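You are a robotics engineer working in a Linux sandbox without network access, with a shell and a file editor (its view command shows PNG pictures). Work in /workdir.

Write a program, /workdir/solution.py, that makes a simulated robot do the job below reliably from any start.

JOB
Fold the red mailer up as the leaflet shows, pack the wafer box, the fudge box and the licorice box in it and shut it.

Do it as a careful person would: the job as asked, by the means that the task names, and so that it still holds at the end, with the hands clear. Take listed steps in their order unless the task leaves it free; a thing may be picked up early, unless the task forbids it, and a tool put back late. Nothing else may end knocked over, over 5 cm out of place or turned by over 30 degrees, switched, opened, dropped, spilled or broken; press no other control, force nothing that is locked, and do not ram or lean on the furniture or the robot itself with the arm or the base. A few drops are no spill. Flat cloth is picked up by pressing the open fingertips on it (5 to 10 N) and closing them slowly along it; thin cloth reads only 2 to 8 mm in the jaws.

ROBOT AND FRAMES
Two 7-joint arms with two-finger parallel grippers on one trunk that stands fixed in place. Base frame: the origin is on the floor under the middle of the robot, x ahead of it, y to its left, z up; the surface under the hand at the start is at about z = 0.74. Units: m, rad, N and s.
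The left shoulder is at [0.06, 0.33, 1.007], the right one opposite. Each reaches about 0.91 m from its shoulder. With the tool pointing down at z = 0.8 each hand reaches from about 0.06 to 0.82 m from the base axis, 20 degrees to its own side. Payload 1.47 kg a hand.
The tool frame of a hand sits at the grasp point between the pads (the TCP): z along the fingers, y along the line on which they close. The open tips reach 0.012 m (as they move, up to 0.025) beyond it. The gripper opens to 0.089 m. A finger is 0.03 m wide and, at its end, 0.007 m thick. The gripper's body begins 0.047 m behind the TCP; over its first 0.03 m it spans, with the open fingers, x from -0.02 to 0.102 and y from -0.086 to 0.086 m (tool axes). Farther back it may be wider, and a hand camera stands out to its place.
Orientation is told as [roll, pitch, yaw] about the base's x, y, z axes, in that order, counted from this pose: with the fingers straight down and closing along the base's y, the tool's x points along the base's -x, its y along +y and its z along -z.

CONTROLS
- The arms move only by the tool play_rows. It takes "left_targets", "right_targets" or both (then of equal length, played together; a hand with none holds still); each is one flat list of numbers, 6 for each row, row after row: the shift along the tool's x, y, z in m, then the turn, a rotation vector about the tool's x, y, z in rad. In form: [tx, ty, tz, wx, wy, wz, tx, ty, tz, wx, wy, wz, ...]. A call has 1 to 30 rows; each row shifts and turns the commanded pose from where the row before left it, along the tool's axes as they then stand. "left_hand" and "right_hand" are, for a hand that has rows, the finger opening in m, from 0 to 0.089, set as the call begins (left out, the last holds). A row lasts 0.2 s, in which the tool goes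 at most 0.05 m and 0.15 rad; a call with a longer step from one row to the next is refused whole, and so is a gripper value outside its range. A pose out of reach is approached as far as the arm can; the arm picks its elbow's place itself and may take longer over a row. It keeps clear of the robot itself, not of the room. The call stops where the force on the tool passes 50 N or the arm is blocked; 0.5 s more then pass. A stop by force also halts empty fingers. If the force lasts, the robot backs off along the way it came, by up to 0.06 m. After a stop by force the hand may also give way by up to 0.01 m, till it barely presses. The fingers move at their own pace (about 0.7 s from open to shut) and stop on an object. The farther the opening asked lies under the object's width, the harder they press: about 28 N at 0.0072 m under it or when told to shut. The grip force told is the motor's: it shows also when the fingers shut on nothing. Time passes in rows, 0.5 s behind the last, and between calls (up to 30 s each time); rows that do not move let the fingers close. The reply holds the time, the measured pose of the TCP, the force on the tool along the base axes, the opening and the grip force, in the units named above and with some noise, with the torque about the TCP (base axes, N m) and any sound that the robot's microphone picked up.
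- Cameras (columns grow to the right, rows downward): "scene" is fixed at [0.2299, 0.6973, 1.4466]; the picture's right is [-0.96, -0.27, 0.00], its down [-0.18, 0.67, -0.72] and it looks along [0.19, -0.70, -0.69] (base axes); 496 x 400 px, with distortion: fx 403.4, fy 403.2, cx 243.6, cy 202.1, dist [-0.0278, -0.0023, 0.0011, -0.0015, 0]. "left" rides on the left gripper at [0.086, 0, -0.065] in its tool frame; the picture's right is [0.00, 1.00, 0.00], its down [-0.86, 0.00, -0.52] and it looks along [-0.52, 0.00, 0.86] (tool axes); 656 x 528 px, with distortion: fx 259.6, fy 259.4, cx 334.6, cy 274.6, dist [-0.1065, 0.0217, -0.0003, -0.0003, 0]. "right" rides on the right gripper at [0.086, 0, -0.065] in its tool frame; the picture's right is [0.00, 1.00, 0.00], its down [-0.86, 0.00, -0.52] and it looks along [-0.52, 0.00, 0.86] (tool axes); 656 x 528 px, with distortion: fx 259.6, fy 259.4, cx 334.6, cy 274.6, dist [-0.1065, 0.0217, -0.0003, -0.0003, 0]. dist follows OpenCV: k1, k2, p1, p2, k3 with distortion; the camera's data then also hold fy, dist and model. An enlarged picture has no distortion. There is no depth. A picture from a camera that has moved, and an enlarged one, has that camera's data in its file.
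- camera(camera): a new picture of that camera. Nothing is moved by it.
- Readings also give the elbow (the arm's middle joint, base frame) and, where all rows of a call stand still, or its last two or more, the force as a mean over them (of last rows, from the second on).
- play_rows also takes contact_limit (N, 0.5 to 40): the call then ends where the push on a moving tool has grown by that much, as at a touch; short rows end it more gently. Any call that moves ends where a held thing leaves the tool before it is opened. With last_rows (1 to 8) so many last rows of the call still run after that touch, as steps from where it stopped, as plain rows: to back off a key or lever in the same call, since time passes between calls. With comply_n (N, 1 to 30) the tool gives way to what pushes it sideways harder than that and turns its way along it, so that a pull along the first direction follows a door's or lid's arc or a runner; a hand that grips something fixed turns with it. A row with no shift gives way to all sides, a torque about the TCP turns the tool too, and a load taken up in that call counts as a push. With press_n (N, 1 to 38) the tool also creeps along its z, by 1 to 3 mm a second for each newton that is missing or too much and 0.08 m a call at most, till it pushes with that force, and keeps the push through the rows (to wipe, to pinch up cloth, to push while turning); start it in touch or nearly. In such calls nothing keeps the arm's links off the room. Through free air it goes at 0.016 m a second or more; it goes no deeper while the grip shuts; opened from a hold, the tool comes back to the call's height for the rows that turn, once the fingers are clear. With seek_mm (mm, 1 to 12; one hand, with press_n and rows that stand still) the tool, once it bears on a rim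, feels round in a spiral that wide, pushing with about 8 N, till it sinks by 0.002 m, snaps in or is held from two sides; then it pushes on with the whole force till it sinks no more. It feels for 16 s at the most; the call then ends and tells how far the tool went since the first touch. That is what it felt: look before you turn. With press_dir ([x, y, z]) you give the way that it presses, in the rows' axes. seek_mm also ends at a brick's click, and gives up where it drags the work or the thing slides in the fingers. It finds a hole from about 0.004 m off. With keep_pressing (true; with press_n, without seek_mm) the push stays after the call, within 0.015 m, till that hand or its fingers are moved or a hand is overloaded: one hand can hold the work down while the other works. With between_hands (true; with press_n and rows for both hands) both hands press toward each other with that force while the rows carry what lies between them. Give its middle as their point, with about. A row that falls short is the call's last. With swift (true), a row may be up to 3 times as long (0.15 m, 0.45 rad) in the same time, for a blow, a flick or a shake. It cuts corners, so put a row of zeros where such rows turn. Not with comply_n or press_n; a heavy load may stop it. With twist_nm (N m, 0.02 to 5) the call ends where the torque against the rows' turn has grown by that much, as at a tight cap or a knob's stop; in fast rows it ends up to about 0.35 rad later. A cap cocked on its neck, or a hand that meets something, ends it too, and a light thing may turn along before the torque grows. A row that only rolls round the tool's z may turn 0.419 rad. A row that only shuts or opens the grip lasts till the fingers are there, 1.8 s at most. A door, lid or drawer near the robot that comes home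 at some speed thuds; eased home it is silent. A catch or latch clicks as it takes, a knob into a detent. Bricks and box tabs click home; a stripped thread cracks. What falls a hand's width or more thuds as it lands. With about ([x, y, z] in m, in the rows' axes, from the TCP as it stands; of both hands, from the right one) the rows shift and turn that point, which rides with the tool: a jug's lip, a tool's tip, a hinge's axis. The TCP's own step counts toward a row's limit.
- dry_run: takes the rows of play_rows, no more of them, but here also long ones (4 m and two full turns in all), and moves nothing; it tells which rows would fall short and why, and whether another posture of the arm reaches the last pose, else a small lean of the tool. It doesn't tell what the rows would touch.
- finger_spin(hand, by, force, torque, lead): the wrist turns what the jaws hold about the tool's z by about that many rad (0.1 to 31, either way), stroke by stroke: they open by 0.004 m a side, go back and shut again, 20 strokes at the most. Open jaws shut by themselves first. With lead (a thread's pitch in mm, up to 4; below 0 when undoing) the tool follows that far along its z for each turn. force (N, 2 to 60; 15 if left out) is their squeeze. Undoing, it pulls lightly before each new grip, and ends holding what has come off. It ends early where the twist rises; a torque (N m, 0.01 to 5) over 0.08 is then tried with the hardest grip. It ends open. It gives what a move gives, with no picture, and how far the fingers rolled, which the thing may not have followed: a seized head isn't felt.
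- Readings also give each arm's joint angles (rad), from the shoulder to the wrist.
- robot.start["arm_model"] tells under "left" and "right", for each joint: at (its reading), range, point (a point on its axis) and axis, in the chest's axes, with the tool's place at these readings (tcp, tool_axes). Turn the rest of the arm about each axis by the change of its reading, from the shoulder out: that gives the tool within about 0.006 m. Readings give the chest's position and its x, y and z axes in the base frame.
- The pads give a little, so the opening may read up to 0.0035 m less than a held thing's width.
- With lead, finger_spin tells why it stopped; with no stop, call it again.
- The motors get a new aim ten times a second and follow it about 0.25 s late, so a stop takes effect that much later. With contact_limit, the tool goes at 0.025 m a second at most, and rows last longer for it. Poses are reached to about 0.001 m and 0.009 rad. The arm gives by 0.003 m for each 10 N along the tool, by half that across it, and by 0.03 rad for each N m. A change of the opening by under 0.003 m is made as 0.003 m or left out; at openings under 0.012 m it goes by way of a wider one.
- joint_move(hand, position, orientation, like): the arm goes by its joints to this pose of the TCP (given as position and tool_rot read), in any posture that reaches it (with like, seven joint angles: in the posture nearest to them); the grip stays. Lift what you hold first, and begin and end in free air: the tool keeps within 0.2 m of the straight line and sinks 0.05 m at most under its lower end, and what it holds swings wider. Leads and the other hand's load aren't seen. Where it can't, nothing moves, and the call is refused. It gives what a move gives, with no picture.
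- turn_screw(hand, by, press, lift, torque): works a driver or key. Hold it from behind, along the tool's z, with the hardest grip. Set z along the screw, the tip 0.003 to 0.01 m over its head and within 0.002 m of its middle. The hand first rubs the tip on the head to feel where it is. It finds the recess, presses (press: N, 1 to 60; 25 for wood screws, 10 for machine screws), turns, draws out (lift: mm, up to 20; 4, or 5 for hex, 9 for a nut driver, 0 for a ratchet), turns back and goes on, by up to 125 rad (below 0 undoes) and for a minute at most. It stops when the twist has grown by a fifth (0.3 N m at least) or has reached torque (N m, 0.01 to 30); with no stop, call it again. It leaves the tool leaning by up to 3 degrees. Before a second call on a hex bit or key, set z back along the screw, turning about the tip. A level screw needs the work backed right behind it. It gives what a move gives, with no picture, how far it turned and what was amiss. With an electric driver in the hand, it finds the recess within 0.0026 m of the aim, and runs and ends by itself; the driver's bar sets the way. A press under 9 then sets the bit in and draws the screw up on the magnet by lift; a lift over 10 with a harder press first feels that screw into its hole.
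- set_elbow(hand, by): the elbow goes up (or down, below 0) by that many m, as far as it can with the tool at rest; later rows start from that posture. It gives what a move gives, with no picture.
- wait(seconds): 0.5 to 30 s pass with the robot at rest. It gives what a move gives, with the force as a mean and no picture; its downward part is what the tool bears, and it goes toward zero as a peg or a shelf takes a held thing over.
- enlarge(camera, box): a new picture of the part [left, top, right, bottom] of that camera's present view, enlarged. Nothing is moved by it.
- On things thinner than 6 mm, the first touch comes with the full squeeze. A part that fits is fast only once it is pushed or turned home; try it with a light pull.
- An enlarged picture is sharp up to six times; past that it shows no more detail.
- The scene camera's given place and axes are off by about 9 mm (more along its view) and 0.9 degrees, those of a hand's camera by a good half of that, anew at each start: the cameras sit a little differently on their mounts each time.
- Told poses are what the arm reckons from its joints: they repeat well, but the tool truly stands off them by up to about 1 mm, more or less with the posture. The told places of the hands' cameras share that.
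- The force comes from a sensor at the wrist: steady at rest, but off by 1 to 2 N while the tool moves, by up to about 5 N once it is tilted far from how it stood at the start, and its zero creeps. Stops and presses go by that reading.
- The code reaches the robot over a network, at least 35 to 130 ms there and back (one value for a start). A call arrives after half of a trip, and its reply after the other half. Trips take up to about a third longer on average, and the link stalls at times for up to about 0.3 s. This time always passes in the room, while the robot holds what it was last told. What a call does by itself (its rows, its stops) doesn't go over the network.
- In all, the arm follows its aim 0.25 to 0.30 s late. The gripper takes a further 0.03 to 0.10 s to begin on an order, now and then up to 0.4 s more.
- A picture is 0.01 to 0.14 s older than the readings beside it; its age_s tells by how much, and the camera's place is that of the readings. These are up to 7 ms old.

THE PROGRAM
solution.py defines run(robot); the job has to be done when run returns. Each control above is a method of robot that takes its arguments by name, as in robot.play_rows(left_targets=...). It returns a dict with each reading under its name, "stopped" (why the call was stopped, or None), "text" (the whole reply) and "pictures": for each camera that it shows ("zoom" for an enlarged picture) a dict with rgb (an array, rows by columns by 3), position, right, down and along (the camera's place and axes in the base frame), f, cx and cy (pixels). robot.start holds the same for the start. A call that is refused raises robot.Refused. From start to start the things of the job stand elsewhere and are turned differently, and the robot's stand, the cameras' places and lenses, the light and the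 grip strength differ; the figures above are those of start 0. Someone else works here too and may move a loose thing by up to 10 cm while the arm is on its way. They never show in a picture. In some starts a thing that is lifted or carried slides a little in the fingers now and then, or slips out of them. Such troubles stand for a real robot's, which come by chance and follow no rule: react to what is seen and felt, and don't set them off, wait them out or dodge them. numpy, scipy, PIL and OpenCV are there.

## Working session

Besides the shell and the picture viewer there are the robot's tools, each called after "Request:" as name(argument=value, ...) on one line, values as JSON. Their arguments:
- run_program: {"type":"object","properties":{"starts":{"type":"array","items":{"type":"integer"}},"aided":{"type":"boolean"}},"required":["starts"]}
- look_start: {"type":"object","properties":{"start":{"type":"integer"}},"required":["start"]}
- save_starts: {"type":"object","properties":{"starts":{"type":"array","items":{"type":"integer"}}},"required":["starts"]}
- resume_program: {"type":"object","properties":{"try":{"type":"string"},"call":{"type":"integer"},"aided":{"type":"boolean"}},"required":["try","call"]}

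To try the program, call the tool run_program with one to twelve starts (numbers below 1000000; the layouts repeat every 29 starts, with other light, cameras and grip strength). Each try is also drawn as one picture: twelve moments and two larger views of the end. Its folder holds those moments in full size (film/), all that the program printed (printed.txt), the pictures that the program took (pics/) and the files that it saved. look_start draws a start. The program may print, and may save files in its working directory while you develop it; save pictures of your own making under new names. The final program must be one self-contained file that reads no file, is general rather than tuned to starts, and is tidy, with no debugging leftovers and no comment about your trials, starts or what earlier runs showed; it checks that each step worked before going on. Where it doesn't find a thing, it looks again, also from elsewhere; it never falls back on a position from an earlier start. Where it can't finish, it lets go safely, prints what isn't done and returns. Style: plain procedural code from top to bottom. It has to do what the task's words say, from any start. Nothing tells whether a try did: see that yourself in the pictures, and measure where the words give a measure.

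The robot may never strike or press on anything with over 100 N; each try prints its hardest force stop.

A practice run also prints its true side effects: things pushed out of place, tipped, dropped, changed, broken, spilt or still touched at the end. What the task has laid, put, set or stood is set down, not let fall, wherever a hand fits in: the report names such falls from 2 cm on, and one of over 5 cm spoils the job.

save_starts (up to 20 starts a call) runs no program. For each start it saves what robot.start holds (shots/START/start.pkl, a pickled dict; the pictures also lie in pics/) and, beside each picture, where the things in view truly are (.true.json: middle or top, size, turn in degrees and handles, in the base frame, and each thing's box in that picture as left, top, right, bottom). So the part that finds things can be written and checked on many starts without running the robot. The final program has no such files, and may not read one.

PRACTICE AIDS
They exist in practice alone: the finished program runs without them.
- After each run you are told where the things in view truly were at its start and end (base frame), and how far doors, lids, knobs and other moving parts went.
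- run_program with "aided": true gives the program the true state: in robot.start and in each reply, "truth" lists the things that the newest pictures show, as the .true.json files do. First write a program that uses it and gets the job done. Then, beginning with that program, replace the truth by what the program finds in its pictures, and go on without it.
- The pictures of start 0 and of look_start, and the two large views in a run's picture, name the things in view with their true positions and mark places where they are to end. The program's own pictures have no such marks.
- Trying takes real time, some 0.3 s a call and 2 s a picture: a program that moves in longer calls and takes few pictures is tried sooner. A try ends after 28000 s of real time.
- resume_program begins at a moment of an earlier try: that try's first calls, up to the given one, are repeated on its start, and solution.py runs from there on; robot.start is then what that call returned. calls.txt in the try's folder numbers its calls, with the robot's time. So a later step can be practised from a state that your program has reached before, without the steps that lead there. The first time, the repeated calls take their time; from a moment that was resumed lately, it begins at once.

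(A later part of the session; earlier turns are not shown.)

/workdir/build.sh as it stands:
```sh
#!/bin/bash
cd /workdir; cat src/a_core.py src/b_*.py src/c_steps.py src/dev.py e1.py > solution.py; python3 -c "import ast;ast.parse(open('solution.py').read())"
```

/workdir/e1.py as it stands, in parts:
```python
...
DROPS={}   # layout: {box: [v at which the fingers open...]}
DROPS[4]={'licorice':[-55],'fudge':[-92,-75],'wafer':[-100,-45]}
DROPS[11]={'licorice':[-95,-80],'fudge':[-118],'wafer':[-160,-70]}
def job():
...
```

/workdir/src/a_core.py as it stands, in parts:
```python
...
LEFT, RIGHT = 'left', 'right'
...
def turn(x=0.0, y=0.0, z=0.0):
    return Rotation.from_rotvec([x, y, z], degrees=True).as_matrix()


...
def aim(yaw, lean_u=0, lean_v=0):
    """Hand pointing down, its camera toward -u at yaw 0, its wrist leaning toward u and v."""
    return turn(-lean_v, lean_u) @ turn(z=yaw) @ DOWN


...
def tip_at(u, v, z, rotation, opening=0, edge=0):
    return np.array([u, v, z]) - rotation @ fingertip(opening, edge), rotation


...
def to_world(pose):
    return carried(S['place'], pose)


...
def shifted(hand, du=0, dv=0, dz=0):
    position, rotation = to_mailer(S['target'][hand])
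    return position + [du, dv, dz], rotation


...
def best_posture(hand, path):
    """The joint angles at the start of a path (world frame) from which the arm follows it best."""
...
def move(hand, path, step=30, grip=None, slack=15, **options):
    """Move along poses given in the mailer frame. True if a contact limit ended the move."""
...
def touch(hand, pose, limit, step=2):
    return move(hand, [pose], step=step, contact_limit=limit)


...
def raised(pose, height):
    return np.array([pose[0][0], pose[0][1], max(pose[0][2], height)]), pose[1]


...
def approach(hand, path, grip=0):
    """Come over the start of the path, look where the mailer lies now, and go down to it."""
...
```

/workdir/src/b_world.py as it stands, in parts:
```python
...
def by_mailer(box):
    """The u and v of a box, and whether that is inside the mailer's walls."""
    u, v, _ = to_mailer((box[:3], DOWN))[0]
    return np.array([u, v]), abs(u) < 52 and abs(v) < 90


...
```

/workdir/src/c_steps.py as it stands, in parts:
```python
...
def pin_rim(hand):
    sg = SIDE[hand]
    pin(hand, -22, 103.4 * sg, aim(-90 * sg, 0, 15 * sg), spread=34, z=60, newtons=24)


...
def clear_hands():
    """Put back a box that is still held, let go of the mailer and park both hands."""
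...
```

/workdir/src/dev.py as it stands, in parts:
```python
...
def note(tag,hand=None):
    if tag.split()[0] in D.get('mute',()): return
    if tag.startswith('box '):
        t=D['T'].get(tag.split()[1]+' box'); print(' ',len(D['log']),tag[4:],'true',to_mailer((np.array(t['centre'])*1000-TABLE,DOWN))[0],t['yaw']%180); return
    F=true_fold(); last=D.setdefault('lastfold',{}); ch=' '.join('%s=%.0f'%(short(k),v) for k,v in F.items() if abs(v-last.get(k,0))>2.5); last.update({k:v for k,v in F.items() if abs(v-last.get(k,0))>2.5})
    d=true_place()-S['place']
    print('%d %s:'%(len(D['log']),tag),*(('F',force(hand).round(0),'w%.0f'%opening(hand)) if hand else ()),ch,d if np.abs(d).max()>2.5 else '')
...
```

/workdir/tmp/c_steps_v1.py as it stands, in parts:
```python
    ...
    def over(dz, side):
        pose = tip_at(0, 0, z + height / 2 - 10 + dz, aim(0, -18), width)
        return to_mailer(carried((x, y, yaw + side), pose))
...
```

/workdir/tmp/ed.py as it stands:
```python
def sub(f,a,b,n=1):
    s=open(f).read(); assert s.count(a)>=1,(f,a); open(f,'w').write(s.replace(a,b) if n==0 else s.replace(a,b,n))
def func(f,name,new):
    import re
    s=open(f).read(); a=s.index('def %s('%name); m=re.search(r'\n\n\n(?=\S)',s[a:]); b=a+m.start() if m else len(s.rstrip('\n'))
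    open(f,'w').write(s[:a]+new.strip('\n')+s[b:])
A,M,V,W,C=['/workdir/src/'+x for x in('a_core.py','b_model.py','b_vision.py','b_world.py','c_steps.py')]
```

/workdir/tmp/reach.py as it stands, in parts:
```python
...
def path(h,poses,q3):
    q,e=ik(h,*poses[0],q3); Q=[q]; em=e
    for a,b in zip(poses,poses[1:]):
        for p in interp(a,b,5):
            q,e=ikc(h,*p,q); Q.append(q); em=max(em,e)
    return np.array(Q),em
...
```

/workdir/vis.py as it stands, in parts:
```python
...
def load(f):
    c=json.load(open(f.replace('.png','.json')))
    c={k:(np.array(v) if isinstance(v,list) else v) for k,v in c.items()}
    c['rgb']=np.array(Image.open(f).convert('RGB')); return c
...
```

Request:
run_program(starts=[33,40], aided=true)

```text
start 33: the program ran to its end; ended at 2399 s after 1355 calls; force stops 0; side effects: wafer box was let fall 3 cm into its place; picture: runs/093_start33/film.png
truly, at the start (base frame, m): red mailer middle [0.41, 0.077, 0.741], turned -91.0 degrees; wafer box middle [0.384, -0.244, 0.758], turned 83.0 degrees; red mailer inside top [0.414, 0.077, 0.743], turned -91.0 degrees; fudge box middle [0.469, -0.247, 0.759], turned 88.0 degrees; licorice box middle [0.554, -0.25, 0.758], turned 93.0 degrees; red mailer back wall middle [0.493, 0.075, 0.741], turned to -0.0 degrees (shut 90.0, open 0.0); red mailer left back ear middle [0.495, 0.187, 0.741], turned to 0.0 degrees (shut 90.0, open 0.0); red mailer left outer wall middle [0.413, 0.202, 0.741], turned to -0.0 degrees (shut 90.0, open 0.0); red mailer front wall middle [0.328, 0.079, 0.741], turned to 0.0 degrees (shut 90.0, open 0.0); red mailer lid middle [0.575, 0.073, 0.741], turned to -0.0 degrees (shut 90.0, open 0.0); red mailer left wall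 top middle [0.414, 0.237, 0.741], turned to -0.0 degrees (shut 90.0, open 0.0); red mailer left lid wing middle [0.577, 0.178, 0.741], turned to 0.0 degrees (shut 90.0, open 0.0); red mailer left front ear middle [0.332, 0.191, 0.741], turned to -0.0 degrees (shut 90.0, open 0.0); red mailer right back ear middle [0.489, -0.038, 0.741], turned to 0.0 degrees (shut 90.0, open 0.0); red mailer right outer wall middle [0.407, -0.048, 0.741], turned to -0.0 degrees (shut 90.0, open 0.0); red mailer left inner wall middle [0.415, 0.27, 0.741], turned to -0.0 degrees (shut 90.0, open 0.0)
truly, at the end (base frame, m): red mailer middle [0.511, 0.18, 0.741], turned -98.0 degrees; wafer box middle [0.492, 0.125, 0.785], turned -98.0 degrees; red mailer inside top [0.515, 0.179, 0.743], turned -98.0 degrees; fudge box middle [0.521, 0.196, 0.753], turned -10.0 degrees; licorice box middle [0.529, 0.238, 0.752], turned -9.0 degrees; red mailer left lid wing middle [0.579, 0.276, 0.854], turned to -1.1 degrees (shut 90.0, open 0.0); red mailer right lid wing middle [0.548, 0.068, 0.854], turned to -0.9 degrees (shut 90.0, open 0.0); red mailer left wall top middle [0.524, 0.269, 0.805], turned to 89.0 degrees (shut 90.0, open 0.0); red mailer tuck flap middle [0.564, 0.172, 0.932], turned to 0.9 degrees (shut 90.0, open 0.0); treat board middle [0.469, -0.247, 0.744], turned 88.0 degrees; red mailer left outer wall middle [0.525, 0.272, 0.773], turned to 89.6 degrees (shut 90.0, open 0.0); red mailer left inner wall middle [0.524, 0.265, 0.774], turned to 90.3 degrees (shut 90.0, open 0.0); red mailer right wall top middle [0.498, 0.09, 0.805], turned to 82.3 degrees (shut 90.0, open 0.0); red mailer left back ear middle [0.553, 0.265, 0.772], turned to 89.4 degrees (shut 90.0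, open 0.0); red mailer lid middle [0.563, 0.172, 0.854], turned to -0.7 degrees (shut 90.0, open 0.0); red mailer right outer wall middle [0.497, 0.087, 0.773], turned to 89.6 degrees (shut 90.0, open 0.0)
truly, parts that move: red mailer back wall turns from 90 (shut) to 0 (open) degrees: -0 at the start, -0 to 145.9 on the way, 89.7 at the end; red mailer left back ear turns from 90 (shut) to 0 (open) degrees: 0 at the start, -22.6 to 172 on the way, 89.4 at the end; red mailer left outer wall turns from 90 (shut) to 0 (open) degrees: -0 at the start, -0 to 90.5 on the way, 89.6 at the end; red mailer front wall turns from 90 (shut) to 0 (open) degrees: 0 at the start, 0 to 148 on the way, 89.7 at the end; red mailer lid turns from 90 (shut) to 0 (open) degrees: -0 at the start, -0.9 to 11.9 on the way, -0.7 at the end; red mailer left wall top turns from 90 (shut) to 0 (open) degrees: -0 at the start, -0.2 to 90.2 on the way, 89 at the end; red mailer left lid wing turns from 90 (shut) to 0 (open) degrees: 0 at the start, -1.8 to 12.9 on the way, -1.1 at the end; red mailer left front ear turns from 90 (shut) to 0 (open) degrees: -0 at the start, -32.5 to 163.2 on the way, 89.4 at the end
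 7.] w0  
Trying again: the fudge box would not get to its spot.
  851 fudge [ 8.  19.4] [33. -4. 70. 44. 20.] true [ 7.1 18.8 13. ] 173.0
  859 wafer [ -79.6 -421.4] [18. 83. 95. 44. 18.] true [ -79.1 -421.3   18. ] 83.0
DROP wafer -100
Trying again: the box slipped out of the fingers.
  883 wafer [  -0.7 -114.5] [18. 84. 95. 44. 18.] true [  -1.8 -123.6   43. ] 85.0
892 dragged: F [-0.  1. -0.] w0  [ 0.8  7.3 -0.3]
  899 wafer [  -0.4 -114.2] [18. 86. 95. 44. 18.] true [  -0.8 -120.3   42. ] 84.0
912 dragged: F [0. 1. 6.] w0  [ 1.   7.7 -0.4]
  922 wafer [  -2.3 -249.2] [18.  84.5 95.  44.  18. ] true [  -2.9 -248.7    9. ] 84.0
DROP wafer -45
Trying again: the box slipped out of the fingers.
  946 wafer [ -6.9 -48.3] [32. 82. 95. 44. 18.] true [ -6.7 -50.3  43. ] 82.0
963 dragged: F [-0.  1. -0.] w0  
  975 wafer [ -7.5 -55.7] [32. 83. 95. 44. 18.] true [ -7.1 -49.6  43. ] 83.0
992 dragged: F [-1.  0. -0.] w0  
  1004 wafer [ -7.4 -50. ] [32. 82. 95. 44. 18.] true [ -6.4 -50.3  43. ] 83.0
1021 dragged: F [-1.  0. -0.] w0  
  1033 wafer [ -8.1 -48.3] [32. 82. 95. 44. 18.] true [ -6.7 -51.1  43. ] 83.0
1050 dragged: F [-0.  1. -0.] w0  
  1062 wafer [ -8.6 -51.2] [32. 83. 95. 44. 18.] true [ -8.1 -51.2  43. ] 83.0
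1079 dragged: F [-1.  0. -1.] w0  
  1091 wafer [ -8.9 -61.2] [32. 81. 95. 44. 18.] true [ -7.9 -52.   44. ] 83.0
1108 dragged: F [-1.  0. -0.] w0  
  1120 wafer [ -8.7 -61.4] [32. 82. 95. 44. 18.] true [ -8.3 -52.3  44. ] 83.0
1137 dragged: F [-1.  1. -1.] w0  
Trying again: the wafer box would not get to its spot.
  1152 wafer [ -8.7 -62.9] [32. 83. 95. 44. 18.] true [ -8.9 -52.9  44. ] 83.0
1169 dragged: F [-0.  0. -1.] w0  
  1181 wafer [ -8.7 -49.4] [32. 82. 95. 44. 18.] true [ -8.8 -52.9  44. ] 83.0
1198 dragged: F [-0.  0. -1.] w0  
  1210 wafer [-10. -53.] [32. 82. 95. 44. 18.] true [ -8.9 -53.9  44. ] 83.0
1227 dragged: F [-1.  0. -1.] w0  
  1239 wafer [-11.2 -62.9] [32. 79. 95. 44. 18.] true [-10.4 -53.7  44. ] 82.0
1256 dragged: F [-0.  0. -1.] w0  
  1268 wafer [-10.5 -55.9] [32.  82.5 95.  44.  18. ] true [ -9.7 -54.3  44. ] 82.0
1285 dragged: F [-1.  0. -0.] w0  
  1297 wafer [-11.4 -67.6] [32. 82. 95. 44. 18.] true [-11.  -55.5  45. ] 82.0
1314 dragged: F [-1.  0. -1.] w0  
  1326 wafer [-11.  -52.4] [32. 82. 95. 44. 18.] true [-11.1 -55.5  45. ] 82.0
1343 dragged: F [-1.  0. -1.] w0  
Trying again: the wafer box would not get to its spot.
FAILED RuntimeError('four tries were not enough') ['j:1329', 'job:1325', 'carry_out:1200']

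start 40: the program ran to its end; ended at 988 s after 552 calls; force stops 0; side effects: none; picture: runs/093_start40/film.png
truly, at the start (base frame, m): red mailer middle [0.503, 0.151, 0.741], turned -86.0 degrees; wafer box middle [0.504, -0.225, 0.758], turned 65.0 degrees; red mailer inside top [0.507, 0.151, 0.743], turned -86.0 degrees; fudge box middle [0.584, -0.254, 0.759], turned 70.0 degrees; licorice box middle [0.664, -0.283, 0.758], turned 75.0 degrees; red mailer front wall middle [0.42, 0.145, 0.741], turned to 0.0 degrees (shut 90.0, open 0.0); red mailer right front ear middle [0.43, 0.033, 0.741], turned to -0.0 degrees (shut 90.0, open 0.0); red mailer left front ear middle [0.413, 0.257, 0.741], turned to -0.0 degrees (shut 90.0, open 0.0); treat board middle [0.584, -0.254, 0.744], turned 70.0 degrees; red mailer right outer wall middle [0.512, 0.026, 0.741], turned to -0.0 degrees (shut 90.0, open 0.0); red mailer left outer wall middle [0.493, 0.276, 0.741], turned to -0.0 degrees (shut 90.0, open 0.0); red mailer right wall top middle [0.515, -0.009, 0.741], turned to -0.0 degrees (shut 90.0, open 0.0); red mailer right inner wall middle [0.517, -0.042, 0.741], turned to -0.0 degrees (shut 90.0, open 0.0); red mailer back wall middle [0.586, 0.157, 0.741], turned to -0.0 degrees (shut 90.0, open 0.0); red mailer left wall top middle [0.491, 0.31, 0.741], turned to -0.0 degrees (shut 90.0, open 0.0); red mailer right back ear middle [0.593, 0.045, 0.741], turned to 0.0 degrees (shut 90.0, open 0.0)
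truly, at the end (base frame, m): red mailer middle [0.486, 0.169, 0.741], turned -85.0 degrees; wafer box middle [0.504, -0.225, 0.758], turned 65.0 degrees; red mailer inside top [0.49, 0.169, 0.743], turned -85.0 degrees; fudge box middle [0.584, -0.254, 0.759], turned 70.0 degrees; licorice box middle [0.58, 0.043, 0.749], turned 15.0 degrees; red mailer left lid wing middle [0.531, 0.278, 0.854], turned to -1.1 degrees (shut 90.0, open 0.0); red mailer left wall top middle [0.479, 0.259, 0.804], turned to 90.7 degrees (shut 90.0, open 0.0); red mailer right lid wing middle [0.549, 0.069, 0.854], turned to -0.3 degrees (shut 90.0, open 0.0); red mailer tuck flap middle [0.541, 0.173, 0.932], turned to 1.1 degrees (shut 90.0, open 0.0); red mailer left outer wall middle [0.478, 0.262, 0.773], turned to 89.6 degrees (shut 90.0, open 0.0); red mailer right wall top middle [0.494, 0.079, 0.805], turned to 87.8 degrees (shut 90.0, open 0.0); red mailer left inner wall middle [0.479, 0.255, 0.774], turned to 88.6 degrees (shut 90.0, open 0.0); red mailer lid middle [0.54, 0.173, 0.854], turned to -0.6 degrees (shut 90.0, open 0.0); red mailer right front ear middle [0.465, 0.076, 0.772], turned to 89.4 degrees (shut 90.0, open 0.0); treat board middle [0.584, -0.254, 0.744], turned 70.0 degrees; red mailer right outer wall middle [0.494, 0.075, 0.773], turned to 89.6 degrees (shut 90.0, open 0.0)
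truly, parts that move: red mailer front wall turns from 90 (shut) to 0 (open) degrees: 0 at the start, 0 to 147.7 on the way, 89.3 at the end; red mailer right front ear turns from 90 (shut) to 0 (open) degrees: -0 at the start, -30.7 to 166.5 on the way, 89.4 at the end; red mailer left front ear turns from 90 (shut) to 0 (open) degrees: -0 at the start, -30.7 to 165.9 on the way, 89.4 at the end; red mailer right outer wall turns from 90 (shut) to 0 (open) degrees: -0 at the start, -0.1 to 90.5 on the way, 89.6 at the end; red mailer left outer wall turns from 90 (shut) to 0 (open) degrees: -0 at the start, -0 to 91 on the way, 89.6 at the end; red mailer right wall top turns from 90 (shut) to 0 (open) degrees: -0 at the start, -0.2 to 88.8 on the way, 87.8 at the end; red mailer right inner wall turns from 90 (shut) to 0 (open) degrees: -0 at the start, -0 to 139.4 on the way, 91.6 at the end; red mailer back wall turns from 90 (shut) to 0 (open) degrees: -0 at the start, -0 to 144.9 on the way, 89.4 at the end
layout 11 err [-0.5  0.   0.1] table [396, 909] boxes [2, 3, 1]
  70 front=10/8  90 front=91/88  131 back=-0/0  140 back=4/4  162 back=35/35  192 back=88/86  309 li=4/4  318 li=7/7  338 lo=49/49  361 ri=3/4  370 ri=11/11  390 ro=47/46  [418] heard: click
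  433 ro=90/90  [458] heard: click
  474 lo=90/90  477 licorice [ 140.5 -461.6] [18. 75. 60. 40. 18.] true [ 141.9 -463.7   18. ] 75.0
DROP licorice -95
Trying again: the box slipped out of the fingers.
  501 licorice [  -4.4 -143.1] [18.  14.5 60.  40.  18. ] true [  -3.1 -145.2    9. ] 15.0
Trying again: the fingers missed the box.
  521 licorice [  83.3 -129.9] [18.  17.5 60.  40.  18. ] true [  84.1 -132.     9. ] 15.0
Trying again: the fingers missed the box.
  538 licorice [  81.7 -130.6] [18.  15.5 60.  40.  18. ] true [  84.1 -132.3    9. ] 15.0
Trying again: the fingers missed the box.
FAILED RuntimeError('four tries were not enough') ['j:1329', 'job:1325', 'carry_out:1200']
```

```bash
cd /workdir && head -c 3500 runs/093_start33/printed.txt; ls runs/093_start33 runs/093_start33/film; cat tmp/lg.py
```

```text
layout 4 err [ 0.4 -0.5  0. ] table [198, 738] boxes [1, 2, 1]
  74 front=9/8  94 front=91/88  117 back=1/1  126 back=4/4  148 back=34/34  194 back=88/86  330 li=4/4  339 li=7/7  359 lo=48/48  382 ri=4/4  402 ro=48/48  [436] heard: click
  454 ro=90/90  [492] heard: click
  508 lo=91/90  511 licorice [  81.7 -414.8] [18. 92. 60. 40. 18.] true [  82.7 -414.7   18. ] 93.0
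DROP licorice -55
Trying again: the box slipped out of the fingers.
  538 licorice [ -6.  -56.7] [12. -4. 60. 40. 18.] true [ -7.1 -55.8  12. ] 177.0
555 dragged: F [-2. -3.  7.] w0 back=89 lbe=90 lo=90 front=89 lt=89 lfe=90 rbe=89 ro=90 li=90 ri=92 rt=87 rfe=89 
  567 licorice [  3.2 -33.2] [12. -2. 60. 40. 18.] true [  4.2 -32.1  12. ] 176.0
  575 fudge [  -3.2 -417.8] [38.  87.5 70.  44.  20. ] true [  -1.7 -417.2   19. ] 88.0
DROP fudge -92
Trying again: the box slipped out of the fingers.
  599 fudge [  -6.4 -160.6] [19.  0. 70. 44. 20.] true [ -6.  -91.9  91. ] 176.0
608 dragged: F [-0.  1.  4.] w0  
  618 fudge [  -4.4 -227.6] [19.  5. 70. 44. 20.] true [  -3.5 -226.5   10. ] 5.0
DROP fudge -75
Trying again: the box slipped out of the fingers.
  642 fudge [ -3.9 -65. ] [33. -7. 70. 44. 20.] true [ -3.8 -66.5  39. ] 176.0
659 dragged: F [-0. -1.  0.] w0  
  671 fudge [ -3.7 -63.8] [33. -4. 70. 44. 20.] true [ -3.  -65.7  37. ] 176.0
688 dragged: F [-0.  0. -0.] w0  
  700 fudge [ -3.3 -62.7] [33.  -3.5 70.  44.  20. ] true [ -2.7 -64.2  36. ] 176.0
717 dragged: F [-0.  0. -0.] w0 ri=95 
  729 fudge [ -3.1 -61.7] [33. -3. 70. 44. 20.] true [ -3.4 -64.2  34. ] 175.0
746 dragged: F [-0.  0. -0.] w0 rt=84 
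  758 fudge [ -3. -59.] [33.  0. 70. 44. 20.] true [ -2.8 -61.   13. ] 175.0
775 dragged: F [-1. -2.  6.] w0  
  787 fudge [  0.4 -48. ] [13. -6. 70. 44. 20.] true [  0.8 -46.5  13. ] 173.0
804 dragged: F [-0. -2.  4.] w0  
  819 fudge [ 3.5 -9.4] [33.  -6.5 70.  44.  20. ] true [ 3.9 -7.9 13. ] 174.0
836 dragged: F [-2. -5.  7.] w0  
Trying again: the fudge box would not get to its spot.
  851 fudge [ 8.  19.4] [33. -4. 70. 44. 20.] true [ 7.1 18.8 13. ] 173.0
  859 wafer [ -79.6 -421.4] [18. 83. 95. 44. 18.] true [ -79.1 -421.3   18. ] 83.0
DROP wafer -100
Trying again: the box slipped out of the fingers.
  883 wafer [  -0.7 -114.5] [18. 84. 95. 44. 18.] true [  -1.8 -123.6   43. ] 85.0
892 dragged: F [-0.  1. -0.] w0  [ 0.8  7.3 -0.3]
  899 wafer [  -0.4 -114.2] [18. 86. 95. 44. 18.] true [  -0.8 -120.3   42. ] 84.0
912 dragged: F [0. 1. 6.] w0  [ 1.   7.7 -0.4]
  922 wafer [  -2.3 -249.2] [18.  84.5 95.  44.  18. ] true [  -2.9 -248.7    9. ] 84.0
DROP wafer -45
Trying again: the box slipped out of the fingers.
  946 wafer [ -6.9 -48.3] [32. 82. 95. 44. 18.] true [ -6.7 -50.3  43. ] 82.0
963 dragged: F [-0.  1. -0.] w0  
  975 wafer [ -7.5 -55.7] [32. 83. 95. 44. 18.] true [ -7.1 -49.6  43. ] 83.0
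992 dragged: F [-1.  0. -0.] w0  
  1004 wafer [ -7.4 -50. ] [32. 82. 95. 44. 18.] true [ -6.4 -50.3  43. ] 83.0
1021 dragged: F [-1.  0. -0.] w0  
  1033 wafer [ -8.1 -48.3] [32. 82. 95. 44. 18.] true [ -6.7 -51.1  43. ] 83.0
1050 dragged: F [-0.  1. -0.] w0  
  1062 wafer [ -8.6 -51.2] [32. 83. 95. 44. 18.] true [ -8.1 -51.2  43. ] 83.0
1079 dragged: F [-1.  0. -1.] w0  
  1091 wafer [ -8.9 -61.2] [32. 81. 95. 44. 18.] true [ -7.9 -52.   44. ] 83.0
1108 dragged: F [-1.  0. -0.] w0  
  1120 wafer [ -8.7 -61.4] [32. 82. 95. 44. 18.] true [ -8.3 -52.3  44. ] 83.0
1137 dragged: F [-1.  1. -1.] w0  
Trying again: the wafer box would not get to its spot.
  1152 wafer [ -8.7runs/093_start33:
calls.txt
film
film.png
log.pkl
pics
printed.txt
solution.py

runs/093_start33/film:
00_0s.png
01_463s.png
02_905s.png
03_1206s.png
04_1485s.png
05_1701s.png
06_1919s.png
07_2029s.png
08_2136s.png
09_2207s.png
10_2314s.png
11_2399s.png
import sys,pickle,glob,numpy as np
sys.path.insert(0,'/workdir')
from off import *
np.set_printoptions(precision=1,suppress=True,linewidth=220)
d=glob.glob('/workdir/runs/%s'%(sys.argv[1].replace(':','_start') if ':' in sys.argv[1] else sys.argv[1]+'_*'))[0]; L=pickle.load(open(d+'/log.pkl','rb')); a,b=int(sys.argv[2]),int(sys.argv[3]); TT={}; last={}
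for i in range(0,min(b,len(L))):
    n,k,r,p,tag=L[i]
    TT.update({t['name'].replace('red mailer ',''):t for t in r.get('truth',[])})
    if i<a-1: continue
    h=k.get('hand') or ('left' if 'left_targets' in k else 'right' if 'right_targets' in k else None)
    o='%d %s'%(i+1,n[:5]); S['place']=true_place(TT); S['reading']=r
    if h: o+=' %s n%d %s tip%s F%s w%.0f'%(h[0],len(k.get(h+'_targets',[]))//6,''.join('%s%s'%(x[0],k[x]) for x in('press_n','contact_limit') if x in k),tip_now(h),force(h).round(0),opening(h))
    if h and 'o' in sys.argv[4:]: o+=' other%s F%s'%(measured(OTHER[h])[0],force(OTHER[h]).round(0))
    if h and 'q' in sys.argv[4:]: o+=' q%s'%np.round(r[h+'_joint angles'],2).tolist()
    F=true_fold(TT); ch={k:v for k,v in F.items() if abs(v-last.get(k,0))>1.5}; last.update(ch)
    if np.abs(S['place']-last.get('place',0)).max()>1.2: o+=' M%s'%S['place']; last['place']=S['place']
    print(o,' '.join('%s=%.0f'%(short(k),v) for k,v in ch.items()),tag or '')
```

View /workdir/runs/093_start33/film.png

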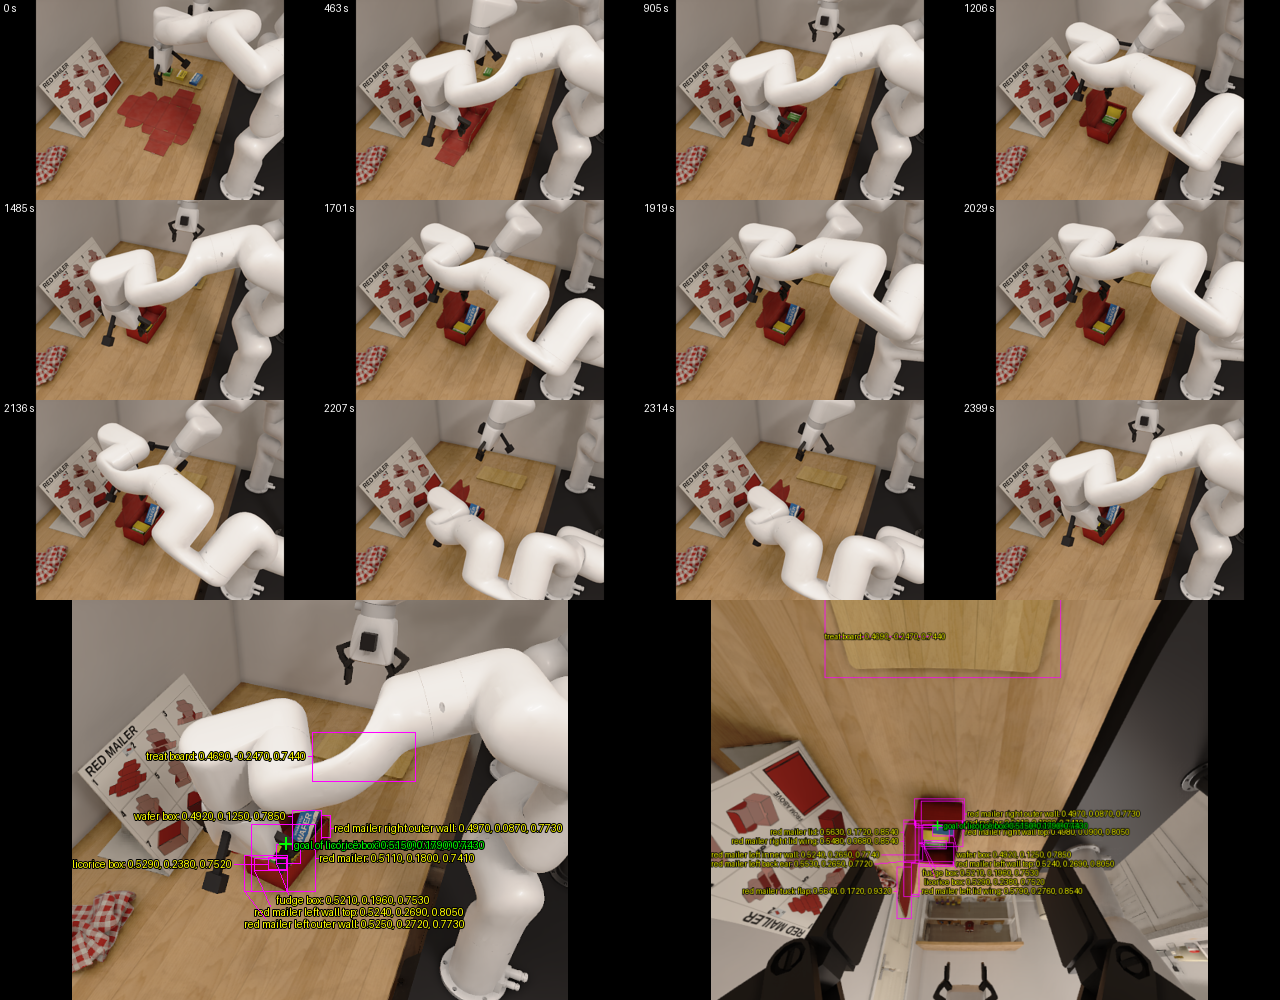

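```bash
cd /workdir && python3 tmp/lg.py 093:33 655 661; python3 tmp/lg.py 093:33 959 964; echo; python3 - <<'E'
import pickle,numpy as np
L=pickle.load(open('runs/093_start40/log.pkl','rb'))
last=None
for i in range(495,525):
    n,k,r,p,tag=L[i]
    for t in r.get('truth',[]):
        if t['name']=='licorice box' and t['centre']!=last: last=t['centre']; print(i+1,n,last,r.get('right_position'))
E
python3 tmp/lg.py 093:40 502 512
```

```text
655 camer M[498. 169.  -4.] back=90 lbe=90 lo=90 front=89 lt=89 lfe=90 rbe=89 ro=90 li=90 ri=93 rt=87 rfe=89 approach:drag_box
656 play_ r n8  tip[  11.2 -180.4  104.9] F[-1.  2.  0.] w0  
657 play_ r n5  tip[ 11.3 -60.8  82.6] F[-0.  0.  0.] w0  
658 play_ r n30 c2 tip[ 10.7 -60.2  62.2] F[-1.  2.  1.] w0  
659 play_ r n19 p5 tip[31.1 33.3 27.2] F[-0. -1.  0.] w0  
660 play_ r n10  tip[  10.8 -179.9  104.5] F[-0.  1.  0.] w0  
661 play_ r n7  tip[  11.3 -180.2  286.8] F[-1.  1.  0.] w0  
959 camer M[504. 182.  -6.] back=90 lbe=89 lo=90 front=90 lt=89 lfe=90 rbe=90 ro=90 li=90 ri=97 rt=82 rfe=90 approach:drag_box
960 play_ r n8  tip[   8.2 -180.6  105.5] F[-0.  1.  0.] w0  
961 play_ r n6  tip[  7.4 -43.4  80.8] F[-0.  0. -0.] w0  
962 play_ r n30 c2 tip[  7.1 -42.9  57.9] F[-0.  1. -0.] w0  
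963 play_ r n12 p5 tip[20.6  4.7 38.1] F[-0.  1. -0.] w0  
964 play_ r n9  tip[   8.4 -181.   105.1] F[0. 1. 0.] w0  

496 play_rows [0.494, 0.023, 0.749] [0.4402, -0.1398, 1.0504]
509 play_rows [0.58, 0.043, 0.749] [0.5007, 0.0212, 0.7782]
502 play_ r n1  tip[ -29.6 -146.   290.1] F[ 0.  0. -0.] w88 M[486. 169.   5.] front=89 rfe=89 lfe=89 ro=90 lo=90 rt=88 ri=92 back=89 lt=91 rbe=89 lbe=89 li=89 
503 joint r n0  tip[   9.  -181.3  287.2] F[-0.  1.  0.] w88  
504 camer  approach:drag_box
505 camer  approach:drag_box
506 camer  approach:drag_box
507 play_ r n8  tip[   8.4 -180.2  104.7] F[ 0.  0. -0.] w0  
508 play_ r n4  tip[   9.2 -148.5   67.3] F[0. 1. 0.] w0  
509 play_ r n26 c2 tip[   9.4 -148.6   15.2] F[-0.  1.  0.] w0  
510 play_ r n10  tip[   9.  -149.4  286.9] F[ 0.  1. -1.] w0  
511 joint r n0  tip[ -71.7 -297.3  276.2] F[-0.  1.  0.] w0  
512 play_ r n4  tip[ -71.8 -297.3  276.1] F[-0.  1.  0.] w88  
```

```bash
cd /workdir/tmp && cat > p16.py <<'E'
from ed import *
func(C,'drag_box','''
def drag_box(box, shift):
    """Slide a box with the shut fingers on its top, the hand leaning off the lid. One that stands on edge tips over."""
    here, inside = by_mailer(box)
    u, v = here + 7 * shift / np.linalg.norm(shift)
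    if inside:
        u, rotations = min(u, 10), [aim(0, -18)]
        pin_rim(LEFT)
    else:
        rotations = [aim(90, 0, -28)] if v > -200 else [aim(0, -18), aim(180, 18)]
    points = [(u, min(v, -180), 100), (u, v if inside else min(v, -170), 100), (u, v, box[2] + box[6] / 2 + 35), (u, v, 5), (*(u, v) + shift, 20)]
    ways = [[tip_at(*point, rotation, edge=1) for point in points] for rotation in rotations]
    way = max(ways, key=lambda way: best_posture(RIGHT, [to_world(pose) for pose in way])[1])
    approach(RIGHT, way + way[:1])
    move(RIGHT, way[1:3])
    if not touch(RIGHT, way[3], 2):
        raise RuntimeError('the fingers missed the box')
    move(RIGHT, [shifted(RIGHT)] * 3 + [shifted(RIGHT, *shift)], step=2 if inside else 6, slack=40, press_n=6)
    note('dragged', RIGHT)
    move(RIGHT, [raised(shifted(RIGHT), 110), way[0]], slack=40)
    clear_hands()
''')
E
python3 p16.py && cd .. && python3 - <<'E'
import re
s=open('e1.py').read()
s=s.replace("DROPS[4]={'licorice':[-55],'fudge':[-92,-75],'wafer':[-100,-45]}\n","").replace("DROPS[11]={'licorice':[-95,-80],'fudge':[-118],'wafer':[-160,-70]}","DROPS[11]={'licorice':[-95],'wafer':[-45]}")
open('e1.py','w').write(s)
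E
./build.sh; python3 - <<'E'
import sys; sys.path.insert(0,'/workdir')
from off import *
print(np.allclose(aim(180,18),turn(z=180)@aim(0,-18)))
E
```

```text
True
```

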